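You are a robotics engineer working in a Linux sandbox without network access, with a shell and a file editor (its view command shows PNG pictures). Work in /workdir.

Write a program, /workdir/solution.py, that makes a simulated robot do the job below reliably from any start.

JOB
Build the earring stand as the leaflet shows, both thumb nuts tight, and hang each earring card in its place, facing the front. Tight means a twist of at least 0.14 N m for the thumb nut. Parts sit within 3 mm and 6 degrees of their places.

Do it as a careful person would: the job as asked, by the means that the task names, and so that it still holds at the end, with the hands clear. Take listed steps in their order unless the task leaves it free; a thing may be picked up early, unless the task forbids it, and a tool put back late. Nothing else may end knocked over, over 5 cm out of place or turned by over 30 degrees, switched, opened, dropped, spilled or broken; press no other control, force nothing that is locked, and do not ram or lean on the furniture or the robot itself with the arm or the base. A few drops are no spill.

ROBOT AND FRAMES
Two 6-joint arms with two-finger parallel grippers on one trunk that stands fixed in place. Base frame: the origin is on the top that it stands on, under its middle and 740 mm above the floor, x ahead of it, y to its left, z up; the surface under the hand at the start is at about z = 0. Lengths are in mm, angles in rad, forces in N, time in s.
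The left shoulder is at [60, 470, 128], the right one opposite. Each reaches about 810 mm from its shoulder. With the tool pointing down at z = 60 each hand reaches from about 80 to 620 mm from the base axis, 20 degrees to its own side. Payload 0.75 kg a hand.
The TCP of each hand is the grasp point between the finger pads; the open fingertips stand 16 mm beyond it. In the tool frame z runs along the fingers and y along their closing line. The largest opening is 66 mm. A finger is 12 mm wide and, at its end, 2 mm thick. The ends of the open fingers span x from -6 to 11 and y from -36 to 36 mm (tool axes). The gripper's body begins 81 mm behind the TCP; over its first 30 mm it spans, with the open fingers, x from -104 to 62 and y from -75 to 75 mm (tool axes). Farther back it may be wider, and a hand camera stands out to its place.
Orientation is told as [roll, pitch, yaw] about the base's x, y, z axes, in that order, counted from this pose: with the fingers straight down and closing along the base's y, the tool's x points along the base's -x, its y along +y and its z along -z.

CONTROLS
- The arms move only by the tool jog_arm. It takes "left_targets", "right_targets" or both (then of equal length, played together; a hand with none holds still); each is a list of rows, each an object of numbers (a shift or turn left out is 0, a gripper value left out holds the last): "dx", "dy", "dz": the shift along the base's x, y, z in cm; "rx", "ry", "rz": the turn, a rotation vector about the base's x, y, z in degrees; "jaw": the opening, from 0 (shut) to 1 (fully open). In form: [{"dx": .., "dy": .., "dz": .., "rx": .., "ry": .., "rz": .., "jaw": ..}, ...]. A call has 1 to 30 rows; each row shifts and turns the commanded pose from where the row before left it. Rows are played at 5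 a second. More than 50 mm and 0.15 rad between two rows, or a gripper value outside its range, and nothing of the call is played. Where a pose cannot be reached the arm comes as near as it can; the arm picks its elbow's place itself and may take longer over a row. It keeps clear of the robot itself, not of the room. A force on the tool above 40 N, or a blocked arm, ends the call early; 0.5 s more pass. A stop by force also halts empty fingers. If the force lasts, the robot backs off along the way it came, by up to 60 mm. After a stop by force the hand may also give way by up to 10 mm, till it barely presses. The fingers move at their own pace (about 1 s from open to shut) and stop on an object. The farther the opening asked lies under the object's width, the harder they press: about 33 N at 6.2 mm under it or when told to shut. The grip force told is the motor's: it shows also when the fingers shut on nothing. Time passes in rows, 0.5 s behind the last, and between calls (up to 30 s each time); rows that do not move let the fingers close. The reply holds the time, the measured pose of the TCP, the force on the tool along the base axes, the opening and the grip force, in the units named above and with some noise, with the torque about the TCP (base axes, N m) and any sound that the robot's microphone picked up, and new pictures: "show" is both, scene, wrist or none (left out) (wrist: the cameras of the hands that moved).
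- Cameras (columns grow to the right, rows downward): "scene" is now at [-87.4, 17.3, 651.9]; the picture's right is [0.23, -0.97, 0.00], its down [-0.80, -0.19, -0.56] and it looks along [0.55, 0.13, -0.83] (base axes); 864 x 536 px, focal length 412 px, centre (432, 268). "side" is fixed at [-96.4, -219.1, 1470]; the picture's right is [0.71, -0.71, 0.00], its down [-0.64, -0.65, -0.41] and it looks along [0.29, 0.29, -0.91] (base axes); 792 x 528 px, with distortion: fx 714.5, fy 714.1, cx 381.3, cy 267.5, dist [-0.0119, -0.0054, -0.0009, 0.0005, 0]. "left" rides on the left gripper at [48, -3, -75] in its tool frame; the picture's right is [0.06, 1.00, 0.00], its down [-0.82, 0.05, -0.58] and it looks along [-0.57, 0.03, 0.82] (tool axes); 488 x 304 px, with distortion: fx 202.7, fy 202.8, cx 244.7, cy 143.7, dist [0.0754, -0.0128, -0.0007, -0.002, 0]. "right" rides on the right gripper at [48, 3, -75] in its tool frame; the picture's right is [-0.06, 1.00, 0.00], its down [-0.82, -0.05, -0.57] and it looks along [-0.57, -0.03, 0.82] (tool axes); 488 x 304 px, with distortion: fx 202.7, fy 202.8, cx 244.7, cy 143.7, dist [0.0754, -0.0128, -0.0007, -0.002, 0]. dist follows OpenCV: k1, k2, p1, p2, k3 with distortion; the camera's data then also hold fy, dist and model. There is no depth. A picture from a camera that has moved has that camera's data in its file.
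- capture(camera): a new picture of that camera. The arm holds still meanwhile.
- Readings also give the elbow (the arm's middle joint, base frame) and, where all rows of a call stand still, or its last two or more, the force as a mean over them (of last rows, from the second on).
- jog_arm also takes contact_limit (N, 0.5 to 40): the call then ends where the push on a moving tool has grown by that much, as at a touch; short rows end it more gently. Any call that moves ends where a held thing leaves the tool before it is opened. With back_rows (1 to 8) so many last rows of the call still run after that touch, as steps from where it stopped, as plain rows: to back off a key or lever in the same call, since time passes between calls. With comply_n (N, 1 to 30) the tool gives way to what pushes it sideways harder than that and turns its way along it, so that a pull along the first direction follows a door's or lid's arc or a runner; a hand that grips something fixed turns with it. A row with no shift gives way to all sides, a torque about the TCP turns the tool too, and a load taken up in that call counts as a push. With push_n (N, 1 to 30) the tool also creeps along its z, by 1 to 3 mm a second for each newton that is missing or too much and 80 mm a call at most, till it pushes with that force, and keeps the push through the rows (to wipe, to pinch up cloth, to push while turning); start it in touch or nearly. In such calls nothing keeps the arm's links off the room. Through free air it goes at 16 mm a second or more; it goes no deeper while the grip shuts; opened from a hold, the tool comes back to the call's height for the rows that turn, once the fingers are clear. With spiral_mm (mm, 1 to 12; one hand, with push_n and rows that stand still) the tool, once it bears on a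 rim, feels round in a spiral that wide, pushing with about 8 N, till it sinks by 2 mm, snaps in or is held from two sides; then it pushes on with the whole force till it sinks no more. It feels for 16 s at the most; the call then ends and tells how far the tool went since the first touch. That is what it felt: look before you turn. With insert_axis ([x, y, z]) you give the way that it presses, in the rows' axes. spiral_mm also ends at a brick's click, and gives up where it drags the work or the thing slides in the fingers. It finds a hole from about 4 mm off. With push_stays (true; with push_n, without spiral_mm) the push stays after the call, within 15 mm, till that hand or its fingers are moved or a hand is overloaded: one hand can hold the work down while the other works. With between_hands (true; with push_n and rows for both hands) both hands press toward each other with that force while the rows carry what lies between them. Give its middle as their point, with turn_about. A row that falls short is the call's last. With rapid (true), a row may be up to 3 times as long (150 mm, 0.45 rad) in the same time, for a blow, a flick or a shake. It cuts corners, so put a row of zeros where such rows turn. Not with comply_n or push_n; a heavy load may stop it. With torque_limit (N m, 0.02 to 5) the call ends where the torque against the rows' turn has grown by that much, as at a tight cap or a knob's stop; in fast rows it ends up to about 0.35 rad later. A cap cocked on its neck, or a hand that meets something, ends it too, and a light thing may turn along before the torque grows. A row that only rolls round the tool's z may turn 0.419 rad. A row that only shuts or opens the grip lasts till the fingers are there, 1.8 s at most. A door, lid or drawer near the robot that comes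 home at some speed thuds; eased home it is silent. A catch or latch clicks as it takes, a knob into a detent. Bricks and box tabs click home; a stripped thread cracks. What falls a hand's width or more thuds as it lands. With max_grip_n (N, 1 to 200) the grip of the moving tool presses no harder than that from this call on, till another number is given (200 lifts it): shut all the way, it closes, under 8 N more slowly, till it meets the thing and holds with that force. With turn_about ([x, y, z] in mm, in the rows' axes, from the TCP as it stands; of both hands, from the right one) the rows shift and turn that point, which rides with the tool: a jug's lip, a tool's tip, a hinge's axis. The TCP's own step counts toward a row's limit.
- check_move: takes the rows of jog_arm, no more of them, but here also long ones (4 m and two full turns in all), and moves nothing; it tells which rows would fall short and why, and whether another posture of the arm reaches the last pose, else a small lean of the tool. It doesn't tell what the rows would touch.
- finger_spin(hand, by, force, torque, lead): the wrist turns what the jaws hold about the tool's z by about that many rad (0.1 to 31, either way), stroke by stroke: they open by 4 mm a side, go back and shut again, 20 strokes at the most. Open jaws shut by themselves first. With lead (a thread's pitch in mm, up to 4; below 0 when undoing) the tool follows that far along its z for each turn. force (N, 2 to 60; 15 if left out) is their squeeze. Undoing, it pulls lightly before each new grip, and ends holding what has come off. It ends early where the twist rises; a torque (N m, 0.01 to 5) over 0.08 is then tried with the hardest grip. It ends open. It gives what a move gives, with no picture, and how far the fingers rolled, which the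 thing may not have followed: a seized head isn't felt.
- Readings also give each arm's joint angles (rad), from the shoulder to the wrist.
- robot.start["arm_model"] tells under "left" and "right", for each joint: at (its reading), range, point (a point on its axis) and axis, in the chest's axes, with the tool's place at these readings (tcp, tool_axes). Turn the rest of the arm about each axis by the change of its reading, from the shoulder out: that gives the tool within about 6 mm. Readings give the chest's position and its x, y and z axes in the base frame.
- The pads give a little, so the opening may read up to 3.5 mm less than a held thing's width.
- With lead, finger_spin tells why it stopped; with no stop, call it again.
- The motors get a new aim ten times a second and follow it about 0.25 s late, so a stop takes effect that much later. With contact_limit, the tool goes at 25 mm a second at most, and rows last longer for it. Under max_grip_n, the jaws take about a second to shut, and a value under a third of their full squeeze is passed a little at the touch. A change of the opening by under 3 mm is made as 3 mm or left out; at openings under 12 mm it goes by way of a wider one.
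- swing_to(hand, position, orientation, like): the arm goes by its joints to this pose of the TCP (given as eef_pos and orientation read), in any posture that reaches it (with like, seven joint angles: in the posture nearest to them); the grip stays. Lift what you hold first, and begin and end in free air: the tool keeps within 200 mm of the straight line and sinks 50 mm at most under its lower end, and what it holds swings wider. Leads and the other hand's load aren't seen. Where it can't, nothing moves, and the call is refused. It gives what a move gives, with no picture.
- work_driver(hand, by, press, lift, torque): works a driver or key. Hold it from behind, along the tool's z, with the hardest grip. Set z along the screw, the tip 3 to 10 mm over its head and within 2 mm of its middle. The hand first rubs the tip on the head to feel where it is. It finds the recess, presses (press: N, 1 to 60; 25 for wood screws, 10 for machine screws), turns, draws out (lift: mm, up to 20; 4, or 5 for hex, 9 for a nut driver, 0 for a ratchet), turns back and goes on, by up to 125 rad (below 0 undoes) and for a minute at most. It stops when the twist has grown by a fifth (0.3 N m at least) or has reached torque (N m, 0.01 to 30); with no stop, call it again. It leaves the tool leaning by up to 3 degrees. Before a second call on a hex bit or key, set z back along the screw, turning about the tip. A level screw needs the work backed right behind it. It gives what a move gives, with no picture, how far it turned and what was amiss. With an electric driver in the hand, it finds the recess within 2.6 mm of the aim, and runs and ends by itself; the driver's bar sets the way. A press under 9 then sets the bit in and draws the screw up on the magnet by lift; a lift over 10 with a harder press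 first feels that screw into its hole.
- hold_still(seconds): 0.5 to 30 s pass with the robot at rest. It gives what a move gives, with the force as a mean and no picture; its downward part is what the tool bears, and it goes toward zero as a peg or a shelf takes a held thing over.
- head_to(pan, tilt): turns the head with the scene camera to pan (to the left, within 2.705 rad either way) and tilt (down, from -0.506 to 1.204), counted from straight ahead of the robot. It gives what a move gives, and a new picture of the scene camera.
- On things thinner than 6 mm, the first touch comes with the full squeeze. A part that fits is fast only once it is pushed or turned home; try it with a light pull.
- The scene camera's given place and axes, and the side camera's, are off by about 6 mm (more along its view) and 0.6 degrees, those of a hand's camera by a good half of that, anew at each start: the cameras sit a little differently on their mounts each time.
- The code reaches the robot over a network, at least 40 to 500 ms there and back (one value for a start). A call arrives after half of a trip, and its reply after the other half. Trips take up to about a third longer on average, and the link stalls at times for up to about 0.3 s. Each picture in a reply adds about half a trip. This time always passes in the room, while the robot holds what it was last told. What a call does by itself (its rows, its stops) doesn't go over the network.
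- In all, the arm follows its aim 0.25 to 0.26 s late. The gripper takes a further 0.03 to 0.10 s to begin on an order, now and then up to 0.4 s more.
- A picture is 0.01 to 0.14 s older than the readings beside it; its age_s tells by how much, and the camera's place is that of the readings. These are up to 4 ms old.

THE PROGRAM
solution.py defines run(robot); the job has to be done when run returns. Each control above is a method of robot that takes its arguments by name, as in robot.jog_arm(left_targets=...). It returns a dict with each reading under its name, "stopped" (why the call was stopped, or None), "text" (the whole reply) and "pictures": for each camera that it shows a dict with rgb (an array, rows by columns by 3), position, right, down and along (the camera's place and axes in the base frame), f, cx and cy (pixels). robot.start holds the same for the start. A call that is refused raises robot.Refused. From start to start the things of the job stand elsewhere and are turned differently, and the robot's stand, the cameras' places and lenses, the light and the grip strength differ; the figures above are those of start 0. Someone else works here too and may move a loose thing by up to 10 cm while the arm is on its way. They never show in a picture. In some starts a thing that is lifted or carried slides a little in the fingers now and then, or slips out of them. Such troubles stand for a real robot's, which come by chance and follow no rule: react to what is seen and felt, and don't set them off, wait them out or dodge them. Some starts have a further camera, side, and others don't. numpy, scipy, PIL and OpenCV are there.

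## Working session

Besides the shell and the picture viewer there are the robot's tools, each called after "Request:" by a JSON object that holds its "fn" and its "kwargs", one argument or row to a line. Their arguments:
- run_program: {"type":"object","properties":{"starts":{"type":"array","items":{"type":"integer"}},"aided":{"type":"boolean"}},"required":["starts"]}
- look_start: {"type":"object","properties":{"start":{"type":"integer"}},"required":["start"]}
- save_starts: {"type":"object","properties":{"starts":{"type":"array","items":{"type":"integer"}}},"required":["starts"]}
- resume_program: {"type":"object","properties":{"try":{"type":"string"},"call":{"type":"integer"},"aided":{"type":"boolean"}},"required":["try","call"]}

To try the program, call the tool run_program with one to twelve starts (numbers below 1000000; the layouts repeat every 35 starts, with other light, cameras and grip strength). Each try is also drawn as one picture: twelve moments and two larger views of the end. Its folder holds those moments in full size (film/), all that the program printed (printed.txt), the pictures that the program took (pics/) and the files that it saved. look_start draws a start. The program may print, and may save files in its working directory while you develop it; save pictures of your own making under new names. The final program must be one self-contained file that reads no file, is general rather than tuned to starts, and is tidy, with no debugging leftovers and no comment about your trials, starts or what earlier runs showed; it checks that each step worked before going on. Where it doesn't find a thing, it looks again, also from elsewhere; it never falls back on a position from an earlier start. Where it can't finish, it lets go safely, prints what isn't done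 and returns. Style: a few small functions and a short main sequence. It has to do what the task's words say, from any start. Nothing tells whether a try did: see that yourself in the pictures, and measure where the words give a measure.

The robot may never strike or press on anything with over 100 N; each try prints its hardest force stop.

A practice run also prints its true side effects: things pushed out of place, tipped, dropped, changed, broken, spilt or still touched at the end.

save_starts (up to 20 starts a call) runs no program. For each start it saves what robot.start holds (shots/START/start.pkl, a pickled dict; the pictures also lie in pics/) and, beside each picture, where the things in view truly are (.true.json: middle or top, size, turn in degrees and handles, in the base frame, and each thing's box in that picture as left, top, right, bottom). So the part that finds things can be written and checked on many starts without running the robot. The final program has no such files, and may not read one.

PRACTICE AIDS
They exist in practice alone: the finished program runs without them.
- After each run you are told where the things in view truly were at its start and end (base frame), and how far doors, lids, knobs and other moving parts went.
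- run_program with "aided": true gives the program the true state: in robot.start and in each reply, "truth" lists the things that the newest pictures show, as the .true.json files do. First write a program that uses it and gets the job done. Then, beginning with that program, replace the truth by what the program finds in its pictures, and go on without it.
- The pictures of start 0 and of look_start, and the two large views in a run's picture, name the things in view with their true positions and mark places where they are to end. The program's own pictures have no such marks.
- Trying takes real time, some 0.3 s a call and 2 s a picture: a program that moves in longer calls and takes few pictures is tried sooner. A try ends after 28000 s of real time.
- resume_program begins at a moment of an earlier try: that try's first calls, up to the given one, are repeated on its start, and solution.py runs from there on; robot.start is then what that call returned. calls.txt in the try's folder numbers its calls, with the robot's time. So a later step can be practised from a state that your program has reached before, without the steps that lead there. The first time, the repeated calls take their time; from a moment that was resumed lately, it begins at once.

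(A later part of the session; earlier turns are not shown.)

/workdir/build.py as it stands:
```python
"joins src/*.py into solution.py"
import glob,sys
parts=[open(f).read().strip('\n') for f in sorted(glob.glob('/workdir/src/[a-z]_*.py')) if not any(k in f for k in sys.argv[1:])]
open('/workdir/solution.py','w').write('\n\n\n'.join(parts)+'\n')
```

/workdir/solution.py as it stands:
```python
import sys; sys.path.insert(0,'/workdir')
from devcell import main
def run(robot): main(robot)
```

```bash
cd /workdir && export OMP_NUM_THREADS=1 OPENBLAS_NUM_THREADS=1; cat exp_vise.py src/a_geom.py src/j_bars.py; python3 t84.py 2>&1 | tail -22
```

```text
"dev: injected drops at the given steps, with recovery"
from devcell import *
import devcell,traceback
INJ={'on':None}
_travel=Cell.travel
def travel(c,target,jaw=None,**k):
    if INJ['on'] is not None and any(p.frame=='tool' for p in c.parts): INJ['now']=INJ['on'];INJ['on']=None
    return _travel(c,target,jaw,**k)
Cell.travel=travel
_fol=Arm.follow
def follow(a,path,*b,**k):
    if INJ.get('now') is not None:
        d=np.cumsum(norm(np.diff([a.chain(q)[0][:3,3] for q in [a.goal,*path]],axis=0),axis=1))
        j=min(int(np.searchsorted(d,INJ['now'])),len(path)-3);INJ['now']=None
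        rows=a.rows(path[:j+4])+[{}]*3
        j=max(j-1,0);rows[j].update(opening(a.width+10));rows[min(j+5,len(rows)-1)].update(opening(0))
        a.send(rows+[{}]*4);a.goal=a.q
        raise Trouble('injected drop')
    return _fol(a,path,*b,**k)
Arm.follow=follow
def main(robot,plan):
    "plan: start -> (steps, {step: mm along the travel})"
    s=int(os.getcwd().split('start')[-1]);ks,drop=plan[s]
    def before(c,k): INJ['on']=drop.get(k)
    devcell.main(robot,ks=ks,before=before,TRIES=4)
"""Builds the earring stand as the leaflet shows and hangs its cards.

The left hand does the work. Models of the parts are fitted to the edges in its camera's pictures, which also shows
the errors of the arm's readings. Each step is checked by sight or feel and done again if need be. A part that has
been moved or has fallen is sought, picked up and set upright with the help of the right hand.
The job's sequence is at the end of the file.
"""
from contextlib import suppress
from functools import cached_property, lru_cache
from itertools import product

import cv2
import numpy as np
from numpy.linalg import inv, norm
from scipy.spatial import KDTree
from scipy.spatial.transform import Rotation


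# ---------------------------------------------------------------- poses (4x4, mm)

def pose(at=(0, 0, 0), rpy=(0, 0, 0)):
    m = np.eye(4)
    m[:3, :3] = Rotation.from_euler("xyz", rpy, degrees=True).as_matrix()
    m[:3, 3] = at
    return m


def from_vec(v):
    m = np.eye(4)
    m[:3, :3] = Rotation.from_rotvec(v[3:]).as_matrix()
    m[:3, 3] = v[:3]
    return m


def to_vec(m):
    return np.r_[m[:3, 3], Rotation.from_matrix(m[:3, :3]).as_rotvec()]


def place(m, points):
    return np.asarray(points, float) @ m[:3, :3].T + m[:3, 3]


def adjoint(m):
    """Carries a small motion (shift, turn) from the frame m into its parent frame."""
    r = m[:3, :3]
    return np.block([[r, np.cross(m[:3, 3], r.T).T], [np.zeros((3, 3)), r]])


def spread(mm, deg):
    """Covariance of a small motion with these standard deviations."""
    return np.diag(np.r_[np.broadcast_to(mm, 3), np.radians(np.broadcast_to(deg, 3))] ** 2)


def moved(cov, m):
    return adjoint(m) @ cov @ adjoint(m).T


def unit(v):
    return v / np.maximum(norm(v, axis=-1, keepdims=True), 1e-9)


# ---------------------------------------------------------------- shapes

class Shape:
    """Flat faces (corners, normal, colour) and edges (two ends, the normals of both sides)."""

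    def __init__(self, faces=(), edges=()):
        self.faces, self.edges = list(faces), list(edges)

    def __add__(self, other):
        return Shape(self.faces + other.faces, self.edges + other.edges)

    def at(self, m):
        r = m[:3, :3]
        return Shape([(place(m, p), r @ n, c) for p, n, c in self.faces],
                     [np.r_[place(m, e[:2]), e[2:] @ r.T] for e in self.edges])

    @cached_property
    def points(self):
        """Points on the surface, about 4 mm apart."""
        lines = []
        for p, _, _ in self.faces:
            lines += list(np.linspace(p[:2], p[:1:-1], int(norm(p[2] - p[1]) / 4) + 2) if len(p) == 4
                          else zip(p, np.roll(p, -1, 0)))
        points = np.concatenate([np.linspace(a, b, int(norm(b - a) / 4) + 2) for a, b in lines])
        return points[np.unique(np.round(points / 1.5), axis=0, return_index=True)[1]]

    @cached_property
    def middle(self):
        return (self.points.min(0) + self.points.max(0)) / 2


def loft(lower, upper, colour):
    """The solid between two flat outlines with matching corners."""
    a, b = np.array(lower, float), np.array(upper, float)
    up = unit(np.cross(a, np.roll(a, -1, 0)).sum(0))
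    if up @ (b - a).sum(0) < 0:
        a, b, up = a[::-1], b[::-1], -up
    a2, b2 = np.roll(a, -1, 0), np.roll(b, -1, 0)
    out = unit(np.cross(b2 - a, b - a2))
    faces, edges = [(a, -up, colour), (b, up, colour)], []
    for i, n in enumerate(out):
        faces.append((np.array([a[i], a2[i], b2[i], b[i]]), n, colour))
        edges += [np.array([a[i], a2[i], n, -up]), np.array([b[i], b2[i], n, up]),
                  np.array([a[i], b[i], n, out[i - 1]])]
    return Shape(faces, edges)


def plate(outline, axis, lo, hi, colour):
    return loft(np.insert(np.array(outline, float), axis, lo, 1),
                np.insert(np.array(outline, float), axis, hi, 1), colour)


def rectangle(x0, x1, y0, y1):
    return [(x0, y0), (x1, y0), (x1, y1), (x0, y1)]


def circle(x, y, r, n=16):
    t = np.arange(n) * 2 * np.pi / n
    return np.c_[x + r * np.cos(t), y + r * np.sin(t)]


def box(x0, x1, y0, y1, z0, z1, colour):
    return plate(rectangle(x0, x1, y0, y1), 2, z0, z1, colour)


def patch(outline, z, colour):
    """A hole or mark in a level face."""
    p, up = np.insert(np.array(outline, float), 2, z + 0.05, 1), np.array([0, 0, 1.])
    return Shape([(p, up, colour)], [np.array([a, b, up, 0 * up]) for a, b in zip(p, np.roll(p, -1, 0))])


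# ---------------------------------------------------------------- the bars: three rails and the sign

HALF_TURN = pose(rpy=(0, 0, 180))


def inspect(cell, point, distance=170):
    """Looks at a point of the stand from the front."""
    views = [cell.world.where("stand") @ looking_at(point, distance, azimuth, elevation)
             for azimuth, elevation in ((90, 45), (110, 45), (70, 45), (90, 55), (90, 65))]
    cell.travel(cell.easiest(views, 66, [0, 1, 1, 2, 4]), jaw=66)
    cell.track("stand")


def bar_grip(cell, bar):
    """The easiest way to take a bar by its middle and seat it: its pose, the grip and its place, either way round."""
    relief, ways = cell.relief([part for part in cell.parts if part.name in ("rack", "rail", "sign")]), []
    for pitch in (0, -6, 6, -12, 12, -18, 18, -24, 24):
        grip = hand_at((0, 0, 8 if bar.name == "rail" else 23), 180, pitch)
        taking = [(cell.awkwardness(cell.where(bar) @ m @ grip, 0, relief), m) for m in (np.eye(4), HALF_TURN)]
        seating = [(cell.awkwardness(cell.world.where("stand") @ raised(bar.seat @ m @ grip, 20), 0, relief), m)
                   for m in (np.eye(4), HALF_TURN)]
        (a, turn), (b, way) = (min(marks, key=lambda mark: mark[0]) for marks in (taking, seating))
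        ways.append((a + b + abs(pitch) / 4, bar.at @ turn, grip, bar.seat @ way))
    return min(ways, key=lambda way: way[0])[1:]


def take_bar(cell, bar, grip):
    """Takes an upright bar by its middle, keeping a little off the sign in the rack."""
    def at(x, height):
        return cell.world.where(bar.frame) @ pose((1, 0, height)) @ bar.at @ pose((x, 0, 0)) @ grip

    cell.travel(at(55, 30), jaw=11)
    cell.track(bar.frame)
    leaning = [bar.at @ pose(rpy=(lean, 0, 0)) for lean in (-6, 6)]
    if not cell.locate(bar, spread((0.1, 0.4, 0.3), (2, 0.1, 0.2)), 0.4, leaning):
        raise Trouble(f"the {bar.name} is not where it was")
    cell.go(at(0, 30))
    cell.track(bar.frame)
    cell.settle(at(0, bar.shape.points[:, 2].max() / 2 + 7), 1.3)
    cell.settle(at(0, 0), 2)
    cell.seize(bar, 2.3)
    if bar.taken_from[0] == "stand":
        cell.rock_free(raised(cell.where(bar), 7), (3, 0, 0))
    else:
        cell.go(raised(cell.world.where(), 22))


def seat_bar(cell, bar):
    """Sets the bar down astride the sides, beside their notches, and draws it across them until it has dropped in."""
    def at(*offset):
        return cell.carrying(bar, cell.world.where("stand") @ bar.seat @ pose(offset))

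    def height():
        return (inv(bar.seat) @ cell.within(bar, "stand"))[2, 3]

    cell.travel(at(40, -4, 32))
    cell.track("stand")
    for _ in range(4):
        cell.go(at(0, -4, 26))
        cell.track("stand")
        for x in (0, -2.5, 2.5, -5, 5, 0):
            cell.settle(at(x, -4, 20), 1.2)
            cell.go(at(x, -4, 13), at(x + 3, -4, 11), at(x - 3, -4, 9), at(x, -4, 6), speed=2, pressing=True)
            if height() < 11.3:
                break
        beside, strokes = height(), ((-4, 0.5), (5, 1), (-5, 2), (5, 3), (-4, 4.5), (2, 6), (0, 10))
        cell.go(*[at(x, y, beside - down) for y, down in strokes], speed=2, pressing=True)
        if height() < max(beside - 5.5, 1.5):
            break
    else:
        raise Trouble(f"the {bar.name} does not go into its notches")
    cell.go(at(x, 0, height()), pressing=True)
    cell.release(bar, 14, "stand", bar.seat)
    bar.firm = False
    cell.go(raised(cell.world.where(), 35))


def bar_is_seated(cell, bar):
    """Whether a look, or else a second one, shows both ends of a bar down in their notches."""
    for distance in (170, 195):
        bar.at = bar.seat
        inspect(cell, place(bar.seat, (0, 0, 10)), distance)
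        seen = cell.locate(bar, spread((1.5, 0.7, 4), (2, 2, 0.3)))
        if seen and place(inv(bar.seat) @ bar.at, [(SIDE_X, 0, 0), (-SIDE_X, 0, 0)])[:, 2].max() < 3:
            bar.at, bar.firm = bar.seat, bar.name == "rail"
            return True
    if not seen:
        raise Trouble(f"the {bar.name} is not on the stand")
    return False


def sign_is_upright(cell, sign):
    sign.at = sign.seat
    inspect(cell, place(sign.seat, (0, 0, 20)))
    return cell.locate(sign, moved(spread((1, 0.5, 0.5), (4, 0.3, 0.3)), pose((0, 0, 6)))) and tilt(sign.at) < 3.5


def straighten_sign(cell, sign):
    """The sign can stay leaning in its notches; a grip on its top sets it upright."""
    grips = [sign.seat @ hand_at((0, 0, 39), yaw, pitch) for yaw in (0, 180) for pitch in (0, -10, 10, -20, 20)]
    stand = cell.world.where("stand")
    grip = inv(stand) @ cell.easiest([stand @ grip for grip in grips], 20, [0, 1, 1, 2, 2] * 2, [sign])
    cell.travel(raised(stand @ grip, 20), jaw=20)
    cell.track("stand")
    cell.settle(cell.world.where("stand") @ grip, 1)
    cell.arm.grip(0)
    cell.arm.grip(20)
    cell.go(raised(cell.world.where(), 20))
031_start1 599 grip [ 170. -197.   63.] stop [  3. -25. 131.] 20 / 21 yaw -85.0 fallen [[8, -60, 21]]
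031_start2 564 grip [-27. 293.  70.] stop [-10. 213. 134.] 8 / 25 yaw -177.0 fallen [[-21, 245, 21]]
032_start7 296 grip [225.  57.  68.] stop [-77. -32. 190.] 15 / 21 yaw -87.0 fallen [[-299, -179, 5]]
032_start9 296 grip [211.  73.  74.] stop [210.  73.  99.] 6 / 6 yaw -89.0 fallen [[214, 84, 17], [59, -62, 23], [-111, -69, 15]]
034_start19 225 grip [241. 265.  62.] stop [241. 266.  79.] 5 / 6 yaw -180.0 fallen [[41, 104, 12], [141, 98, 3], [89, 131, 16]]
035_start13 493 grip [-169. -255.   71.] stop [-169. -255.   84.] 4 / 7 yaw 101.0 fallen []
035_start30 463 grip [ -3.  52. 153.] stop [  0.  44. 170.] 3 / 3 yaw -94.0 fallen []
035_start32 478 grip [ 247. -217.   68.] stop [123. -82. 140.] 8 / 17 yaw -96.0 fallen [[173, -297, 5], [261, -251, 5], [-46, 71, 19]]
035_start34 515 grip [-176. -149.   70.] stop [-124.  -85.  115.] 12 / 29 yaw 85.0 fallen [[-140, -102, 14]]
039_start38 658 grip [ 236. -109.   67.] stop [165. -64. 139.] 6 / 13 yaw -93.0 fallen [[267, -92, 23]]
039_start38 703 grip [212. -65.  68.] stop [165. -42. 141.] 5 / 12 yaw -93.0 fallen [[260, -66, 23], [142, 5, 3]]
045_start12 464 grip [ 268. -148.   65.] stop [ 55.  33. 175.] 16 / 16 yaw -81.0 fallen [[48, 34, 21]]
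045_start29 717 grip [ 54. 231.  67.] stop [ -33. -464.  271.] 16 / 16 yaw -174.0 fallen [[-16, -368, -737]]
045_start4 561 grip [ 161. -124.   67.] stop [ 30. -22. 178.] 8 / 12 yaw -95.0 fallen [[26, -71, 21]]
045_start7 695 grip [ 63.  47. 163.] stop [-30. -38. 200.] 17 / 19 yaw -89.0 fallen [[-131, -135, 5]]
045_start7 1011 grip [ 159. -170.  289.] stop [ 159. -178.  294.] 1 / 0 yaw -89.0 fallen []
048_start90 489 grip [ 131. -232.   66.] stop [-19. -17. 193.] 11 / 15 yaw -86.0 fallen [[14, -270, 5]]
```

```bash
cd /workdir && wc -l src/*.py
```

```text
   132 src/a_geom.py
   102 src/b_parts.py
   185 src/c_view.py
    71 src/c_wsearch.py
   194 src/d_arm.py
    78 src/e_world.py
   241 src/f_cell.py
   103 src/g_survey.py
    45 src/h_sides.py
   121 src/i_nuts.py
   108 src/j_bars.py
    79 src/k_tray.py
   118 src/l_cards.py
   212 src/m_search.py
   202 src/n_vise.py
   168 src/p_main.py
  2159 total
```

```bash
cd /workdir && cat src/p_main.py && cat src/n_vise.py
```

```text
# ---------------------------------------------------------------- the job

def fit_side(cell, side, x):
    bring_upright(cell, side)
    if side.frame != "tool":
        take_side(cell, side)
        park_vise(cell)
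    seat_side(cell, side, x)


def fit_nut(cell, nut, x):
    if nut.frame != "stand":
        bring_upright(cell, nut)
        if nut.frame != "tool":
            take_nut(cell, nut)
        start_nut(cell, nut, x)
    if not tighten_nut(cell, nut, x):
        print("Not done: a thumb nut slips in the fingers before it is tight")


def fit_bar(cell, bar):
    for _ in range(4):
        bring_upright(cell, bar)
        if bar.frame != "tool":
            bar.at, grip, bar.seat = bar_grip(cell, bar)
            take_bar(cell, bar, grip)
            park_vise(cell)
        seat_bar(cell, bar)
        if bar_is_seated(cell, bar):
            return
    raise Trouble(f"the {bar.name} does not sit in both notches")


def fit_card(cell, card):
    for _ in range(5):
        bring_upright(cell, card)
        if card.frame != "tool":
            take_card(cell, card, card_grip(cell, card))
            park_vise(cell)
        hang_card(cell, card)
        cell.track("stand")
        if card_is_hung(cell, card, 1.7):
            return
    raise Trouble(f"the {card.name} card does not hang in its place")


def straighten_row(cell, cards, depth=4):
    for card in cards:
        set_card_back(cell, card, depth)


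def check_row(cell, cards):
    """Sees to it that a row of cards hangs in place and straight."""
    for depth in (5.5, 7, 7, 7):
        amiss, leans = stray_cards(cell, cards), [tilt(card.at) for card in cards]
        if not amiss and np.median(leans) < 3.5 and max(leans) < 5.5:
            return
        for card in amiss:
            attempt(cell, fit_card, card)
        straighten_row(cell, cards, depth)
    print("Not done: a row of cards may not hang straight")


def check_sign(cell, sign):
    """Sees to it that the sign is upright and down in its notches."""
    if sign.frame != "stand" or sign.sought_at is not None:
        fit_bar(cell, sign)
    for _ in range(5):
        erect = sign_is_upright(cell, sign)
        if not erect:
            straighten_sign(cell, sign)
        if not bar_is_seated(cell, sign):
            fit_bar(cell, sign)
        elif erect:
            return
    print("Not done: the sign may not stand upright")


def regroup(cell, part, again):
    """After a trouble: looks round, and notes whether the part has to be sought or to be gripped anew."""
    here = cell.world.where()[:3, 3]
    if part and part.frame == "tool" and cell.arm.width < 0.5:
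        part.frame, part.at = part.taken_from
        back = cell.middle(part) - here
        part.sought_at = here + unit(back) * min(norm(back), 110)
    cell.go(cell.world.where() @ pose((0, 0, -25)))
    cell.right.grip(0 if cell.right.width < 10 else cell.right.width)
    if 0.5 < cell.right.width < 10:
        look_closely(cell, part, [])
        return
    cell.look()
    if not cell.held() or vise_is_out(cell) or cell.observe("stand", 1.5) < 0.45:
        cell.travel(pose(MIDAIR) @ DOWN)
        park_vise(cell)
        look_round(cell)
    if not part or part.sought_at is not None or (part.name, part.frame) == ("nut", "stand"):
        return
    if part.frame != "tool" and (again or part.frame not in World.FLAT):
        part.sought_at = cell.middle(part)
    elif again and not part.askew:
        part.askew = True
        if part.name != "nut":
            find_vise(cell, passing(part, inv(part.at), cell.arm.width)[2])


class Failure(Exception):
    """A step has been tried as often as is of use."""


def attempt(cell, step, *arguments):
    """Does a step; after a trouble, takes stock and tries again."""
    part = arguments[0] if arguments and isinstance(arguments[0], Part) else None
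    for k in range(6):
        try:
            if k:
                regroup(cell, part, k > 1)
            return step(cell, *arguments)
        except (Trouble, cell.robot.Refused) as trouble:
            reason = trouble
            print("Trouble:", trouble)
    raise Failure(reason)


def let_go(cell):
    """Puts down what the hands hold and takes them out of the way."""
    for part in cell.held():
        set_down(cell, part)
    cell.travel(pose(ASIDE) @ DOWN, jaw=66)
    if 0.5 < cell.right.width < 10:
        cell.right.swing(pose((220, -20, 230)) @ DOWN, None)
        cell.right.send([row(np.r_[0, 0, -10, 0, 0, 0])] * 20, contact_limit=4)
        cell.right.grip(66)
        clear_view(cell.right, PARKED)
    park_vise(cell)


def steps(cell):
    """The job in the leaflet's order: what each step is called, its function and its arguments."""
    sides, sign, cards = (SIDE_X, -SIDE_X), cell.named("sign")[0], {colour: cell.named(colour) for colour in CARDS}
    bars = cell.named("rail") + [sign]
    rows = {k: [cards[colour].pop(0) for colour in CARD_ROWS[k]] for k in (2, 1, 0)}
    job = [*[("a side", fit_side, side, x) for side, x in zip(cell.named("side"), sides)],
           *[("a thumb nut", fit_nut, nut, x) for nut, x in zip(cell.named("nut"), sides)],
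           *[("a " + bar.name, fit_bar, bar) for bar in bars], ("fetching the tray", fetch_tray)]
    for bar, (y, z) in zip(bars, NOTCHES):
        bar.seat = pose((0, y, TOP + z - 14))
    for k, hung in rows.items():
        for column, card in enumerate(hung):
            card.seat = card_seat(column, k)
            job.append((f"a {card.name} card", fit_card, card))
        job += [("straightening a row", straighten_row, hung), ("checking a row", check_row, hung)]
        job += [("checking the sign", check_sign, sign)] * (k == 2)
    job += [("putting the tray back", return_tray), *[("checking a row", check_row, rows[k]) for k in (2, 1)]]
    return job + [("checking the sign", check_sign, sign), ("clearing the hands", let_go)]


def run(robot):
    cell, job = Cell(robot), [("the whole job",)]
    try:
        survey(cell)
        job = steps(cell)
        while job:
            attempt(cell, *job[0][1:])
            job.pop(0)
    except (Trouble, Failure, robot.Refused) as reason:
        print(f"Not done: {', '.join(step[0] for step in job)} ({reason})")
        with suppress(Trouble, robot.Refused):
            let_go(cell)
# ---------------------------------------------------------------- standing a fallen part up again
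# The left hand picks it up as it lies. The right hand, held level like a vise, takes it over and rolls it upright.

LEVEL = hand_at((0, 0, 0), 0, -90)
VISE = pose((220, 45, 245), (0, 0, 73)) @ LEVEL
WRIST = Shape((PALM + box(-30, 30, -40, 40, -81, -32, MASK) + box(-60, 60, -75, 75, -260, -90, MASK)).faces)
HOLDS = {  # where a part can be picked up: a point, the axis along which the fingers shut, and the width there
    "rail": [((x, 0, 10), axis, width) for x in range(-75, 76, 15) for axis, width in ((2, 20), (1, 3))],
    "sign": [((x, 0, 23), axis, width) for x in range(-75, 76, 15) for axis, width in ((2, 46), (1, 3))],
    "side": [((0, 44, -7.5), 1, 40), ((0, 77, 132), 1, 21),
             *[((0, y, z), 0, 6) for y, z in ((55, 95), (20, 65), (-20, 35), (35, 15))]],
    **dict.fromkeys(CARDS, [((0, -1.5, -3), 0, 36), ((0, -3.15, -23.4), 2, 50), ((0, 0, -1), 1, 7.9),
                            ((0, -3.15, -44), 1, 1.6)])}
CLAMPS = {  # where the vise can take it
    "rail": [pose((-84, 0, 12)) @ LEVEL, HALF_TURN @ pose((-84, 0, 12)) @ LEVEL],
    "sign": [pose((-84, 0, 23)) @ LEVEL, HALF_TURN @ pose((-84, 0, 23)) @ LEVEL],
    "side": [pose((0, 72, 45), (0, 0, -90)) @ LEVEL],
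    **dict.fromkeys(CARDS, [pose((0, -3.15, z), (0, 0, yaw)) @ pose((-8, 0, 0)) @ LEVEL
                            for z in (-42, -24) for yaw in (0, 180)])}


def holds(cell, part, steepest):
    """The tool's poses, in the part's frame, that hold it with the fingers about downward; and the widths."""
    for point, axis, width in HOLDS[part.name]:
        closing = [pose(rpy=(0, 0, -90)), np.eye(4), pose(rpy=(90, 0, 0))][axis]
        for turn, yaw in product(range(0, 360, 15), (0, 180)):
            hold = pose(point) @ closing @ pose(rpy=(0, turn, 0)) @ hand_at((0, 0, 0), yaw)
            x, y, z = place(TIP @ inv(hold), part.shape.points).T
            at_palm = (z < -70) & (abs(x) < 110)
            at_finger = (z < 0) & (abs(x) < 5 - 0.3 * z) & (abs(abs(y) - width / 2 - 16.5) < 15)
            if tilt(cell.where(part) @ hold @ DOWN) < steepest and not (at_palm | at_finger).any():
                yield hold, width


def picking_mark(cell, part, hold, width, relief):
    tool, lever = cell.where(part) @ hold, place(TIP @ inv(hold), part.shape.points.mean(0))
    blocked = max(relief.lift(place(tool, hand_points(width + 12))) + 1, 0)
    return cell.awkwardness(tool, width + 12, relief) + 5 * blocked + tilt(tool @ DOWN) / 2 + norm(lever[:2]) / 5


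def passing(part, hold, width):
    """How the vise best takes a part that is held so: a mark, the clamp and the vise's roll."""
    left, rolls, ways = KDTree(place(hold, hand_points(width + 12))), range(-170, 171, 5), []
    for k, clamp in enumerate(CLAMPS[part.name]):
        gap = left.query(place(clamp, hand_points(24)[::2]), distance_upper_bound=11)[0].min()
        leans = [tilt(VISE @ pose(rpy=(0, 0, roll)) @ inv(clamp) @ hold @ DOWN) for roll in rolls]
        ways.append((5 * max(11 - gap, 0) + min(leans) / 2 + k / 10, clamp, rolls[np.argmin(leans)]))
    return min(ways, key=lambda way: way[0])


def pick_up(cell, part, hold, width):
    """Takes a stray part with the fingertips down on whatever it lies on; a card's edges are held gently."""
    def at(back):
        return cell.where(part) @ hold @ pose((0, 0, -back))

    cell.travel(at(35), jaw=width + 12)
    cell.track("stray")
    cell.settle(at(14), 1.2)
    cell.go(at(-4), speed=5, pressing=True)
    cell.seize(part, width - 0.7, 2, 8 if part.name in CARDS and width > 20 else 200)
    part.askew, hanging = True, norm(place(TIP @ part.at, part.shape.points)[:, ::2], axis=1).max()
    cell.go(raised(cell.world.where(), 15), speed=6)
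    park_vise(cell)
    cell.go(raised(cell.world.where(), min(hanging, 260 - cell.world.where()[2, 3])), speed=10)


def note_vise(cell):
    vise, right = cell.named("vise")[0], cell.right
    vise.shape, vise.at = fingers(right.width, RUBBER) + WRIST, inv(VISE) @ right.chain(right.q)[0]
    return vise


def bring_vise(cell, roll):
    right, sense = cell.right, np.copysign(1, roll)
    right.grip(24)
    right.swing(VISE @ pose(rpy=(0, 0, 90 * sense)), np.array([1.2, 0, 2.2, 0, -0.6, 1.6 * sense]))
    right.send(right.roll(np.radians(roll), 8))
    return note_vise(cell)


def vise_is_out(cell):
    return cell.right.q[4] < 0


def park_vise(cell):
    right = cell.right
    if vise_is_out(cell):
        right.grip(40)
        right.follow(right.paced([right.posture(right.chain(right.q)[0] @ pose((0, 0, -45)), right.q)], 15))
        right.swing(pose(PARKED) @ DOWN, None)
        note_vise(cell)


def spot_vise(cell, vise):
    """Finds the right hand's fingers roughly; they may be some centimetres to the side of where they are read."""
    cell.look()
    view, others = cell.picture(), cell.bodies([part for part in cell.parts if part is not vise])
    fits = [Fit(view, vise.shape, inv(view.pose) @ VISE @ pose(shift) @ vise.at, spread(6, 3), others)
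            for shift in product((-12, 0, 12), range(-40, 41, 8), (-8, 8))]
    cell.world.put("vise", view.pose @ max(fits, key=lambda fit: fit.share).pose @ inv(vise.at), 9, 3)


def find_vise(cell, roll):
    """Sees where the right hand's fingers truly are when it is held out."""
    cell.travel(pose(MIDAIR) @ DOWN)
    vise, point = bring_vise(cell, roll), VISE[:3, 3]
    cell.world.put("vise", VISE, 0, 0)
    for k, azimuths in enumerate(((-30, -45, -60), (-160, -145, -130), (-20, -35, -50))):
        views = [looking_at(point, 180, azimuth, up, 20) for azimuth in azimuths for up in (35, 45)]
        cell.travel(cell.easiest(views, 66, [0, 2, 1, 3, 2, 4]), jaw=None if cell.held() else 66)
        if k == 0:
            spot_vise(cell, vise)
        cell.track("vise")
        point = cell.world.where("vise")[:3, 3]
    cell.travel(pose(MIDAIR) @ DOWN)
    park_vise(cell)


def pass_to_vise(cell, part):
    """Puts the held part into the vise, which rolls it upright."""
    cell.look()
    cell.locate_held(part, 0.4, 98)
    width, right = cell.arm.width, cell.right
    _, clamp, roll = passing(part, inv(part.at), width)

    def at(out, vise):
        return cell.carrying(part, cell.world.where("vise") @ vise @ pose((0, 0, out)) @ inv(clamp))

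    cell.travel(at(70, pose(rpy=(0, 0, roll))))
    cell.look()
    cell.locate_held(part)
    vise = bring_vise(cell, roll)
    cell.settle(at(25, vise.at), 2)
    cell.settle(at(0, vise.at), 1.5)
    right.grip(0)
    if not 0.5 < right.width < 9:
        right.grip(24)
        cell.go(at(70, vise.at))
        raise Trouble(f"the right hand does not get hold of the {part.name}")
    cell.release(part, width + 12, "stray", np.eye(4))
    cell.world.put("stray", cell.world.where("vise") @ inv(clamp), 3, 4)
    cell.go(cell.world.where() @ pose((0, 0, -40)))
    cell.travel(pose((330, 300, 330)) @ DOWN, jaw=66)
    right.send(right.roll(0, 5))
    cell.world.put("stray", cell.where(note_vise(cell)) @ inv(clamp), 3, 4)
    if look_closely(cell, part, []) < 0.6:
        raise Trouble(f"the {part.name} is not in the right hand")


def lift_stray(cell, part):
    """Picks up a stray part by the hold that has most room, also for the vise."""
    relief = cell.relief([part])
    ways = [(picking_mark(cell, part, hold, width, relief), hold, width) for hold, width in holds(cell, part, 50)]
    ways = [(mark + passing(part, *way)[0], *way) for mark, *way in sorted(ways, key=lambda way: way[0])[:25]]
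    mark, hold, width = min(ways, key=lambda way: way[0], default=(1000, None, None))
    if mark > 90:
        raise Trouble(f"the {part.name} lies where it cannot be gripped")
    if cell.right.width > 10:
        find_vise(cell, passing(part, hold, width)[2])
    pick_up(cell, part, hold, width)


def set_down(cell, part, pitches=(0,)):
    """Puts the held part on a free spot of the table, as upright as these pitches of the hand allow."""
    relief, spots = cell.relief(), np.array(list(product(range(180, 400, 10), range(-20, 400, 10), [0])), float)
    spot = spots[sum(relief.under(spots, margin) > 0 for margin in range(10, 140, 10)).argmin()]
    hand = min((hand_at((0, 0, 0), 0, pitch) for pitch in pitches), key=lambda hand: tilt(hand @ part.at))
    hand = raised(hand, -place(hand @ part.at, part.shape.points)[:, 2].min())
    target = cell.easiest([pose(spot, (0, 0, yaw)) @ hand for yaw in range(0, 360, 20)], 40)
    cell.travel(raised(target, 15))
    cell.settle(raised(target, 8), 1.5)
    cell.go(raised(target, -1.5), speed=4, pressing=True)
    cell.release(part, cell.arm.width + 16, "table", target @ part.at)
    cell.go(raised(cell.world.where(), 30))


def lift_nut(cell, nut):
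    """Picks up a tilted nut with the hand leaning so that it can be put down more upright."""
    relief, ways = cell.relief([nut]), []
    for yaw, pitch in product(range(0, 360, 10), range(-45, 46, 15)):
        hold = inv(cell.where(nut)) @ hand_at(place(cell.where(nut), (0, 0, 8.5)) + (0, 0, 1), yaw, pitch)
        if abs(hold[2, 1]) < 0.12:
            ways.append((picking_mark(cell, nut, hold, 22, relief) + 2 * tilt(hold @ DOWN), hold))
    pick_up(cell, nut, min(ways, key=lambda way: way[0])[1], 21.2)


def bring_upright(cell, part):
    """Sees to it that a part stands upright where it is thought to be, or is held from above."""
    if part.sought_at is not None:
        part.shape = WHOLE_NUT if part.name == "nut" else part.shape
        search(cell, part)
    for _ in range(8):
        if part.frame == "stray" and tilt(cell.where(part)) > 12:
            (lift_nut if part.name == "nut" else lift_stray)(cell, part)
        elif part.frame != "tool" or not part.askew:
            return
        elif part.name == "nut":
            set_down(cell, part, range(-38, 39))
            look_closely(cell, part, [])
        else:
            pass_to_vise(cell, part)
    raise Trouble(f"the {part.name} does not come upright")
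```

```bash
cd /workdir && python3 build.py && python3 names.py && wc solution.py && rm -rf src_051 && cp -r src src_051 && cp solution.py solution_051.py
```

```text
undefined set()
unused ['__add__']
2171 lines; long: 0
  2171  13160 103616 solution.py
```

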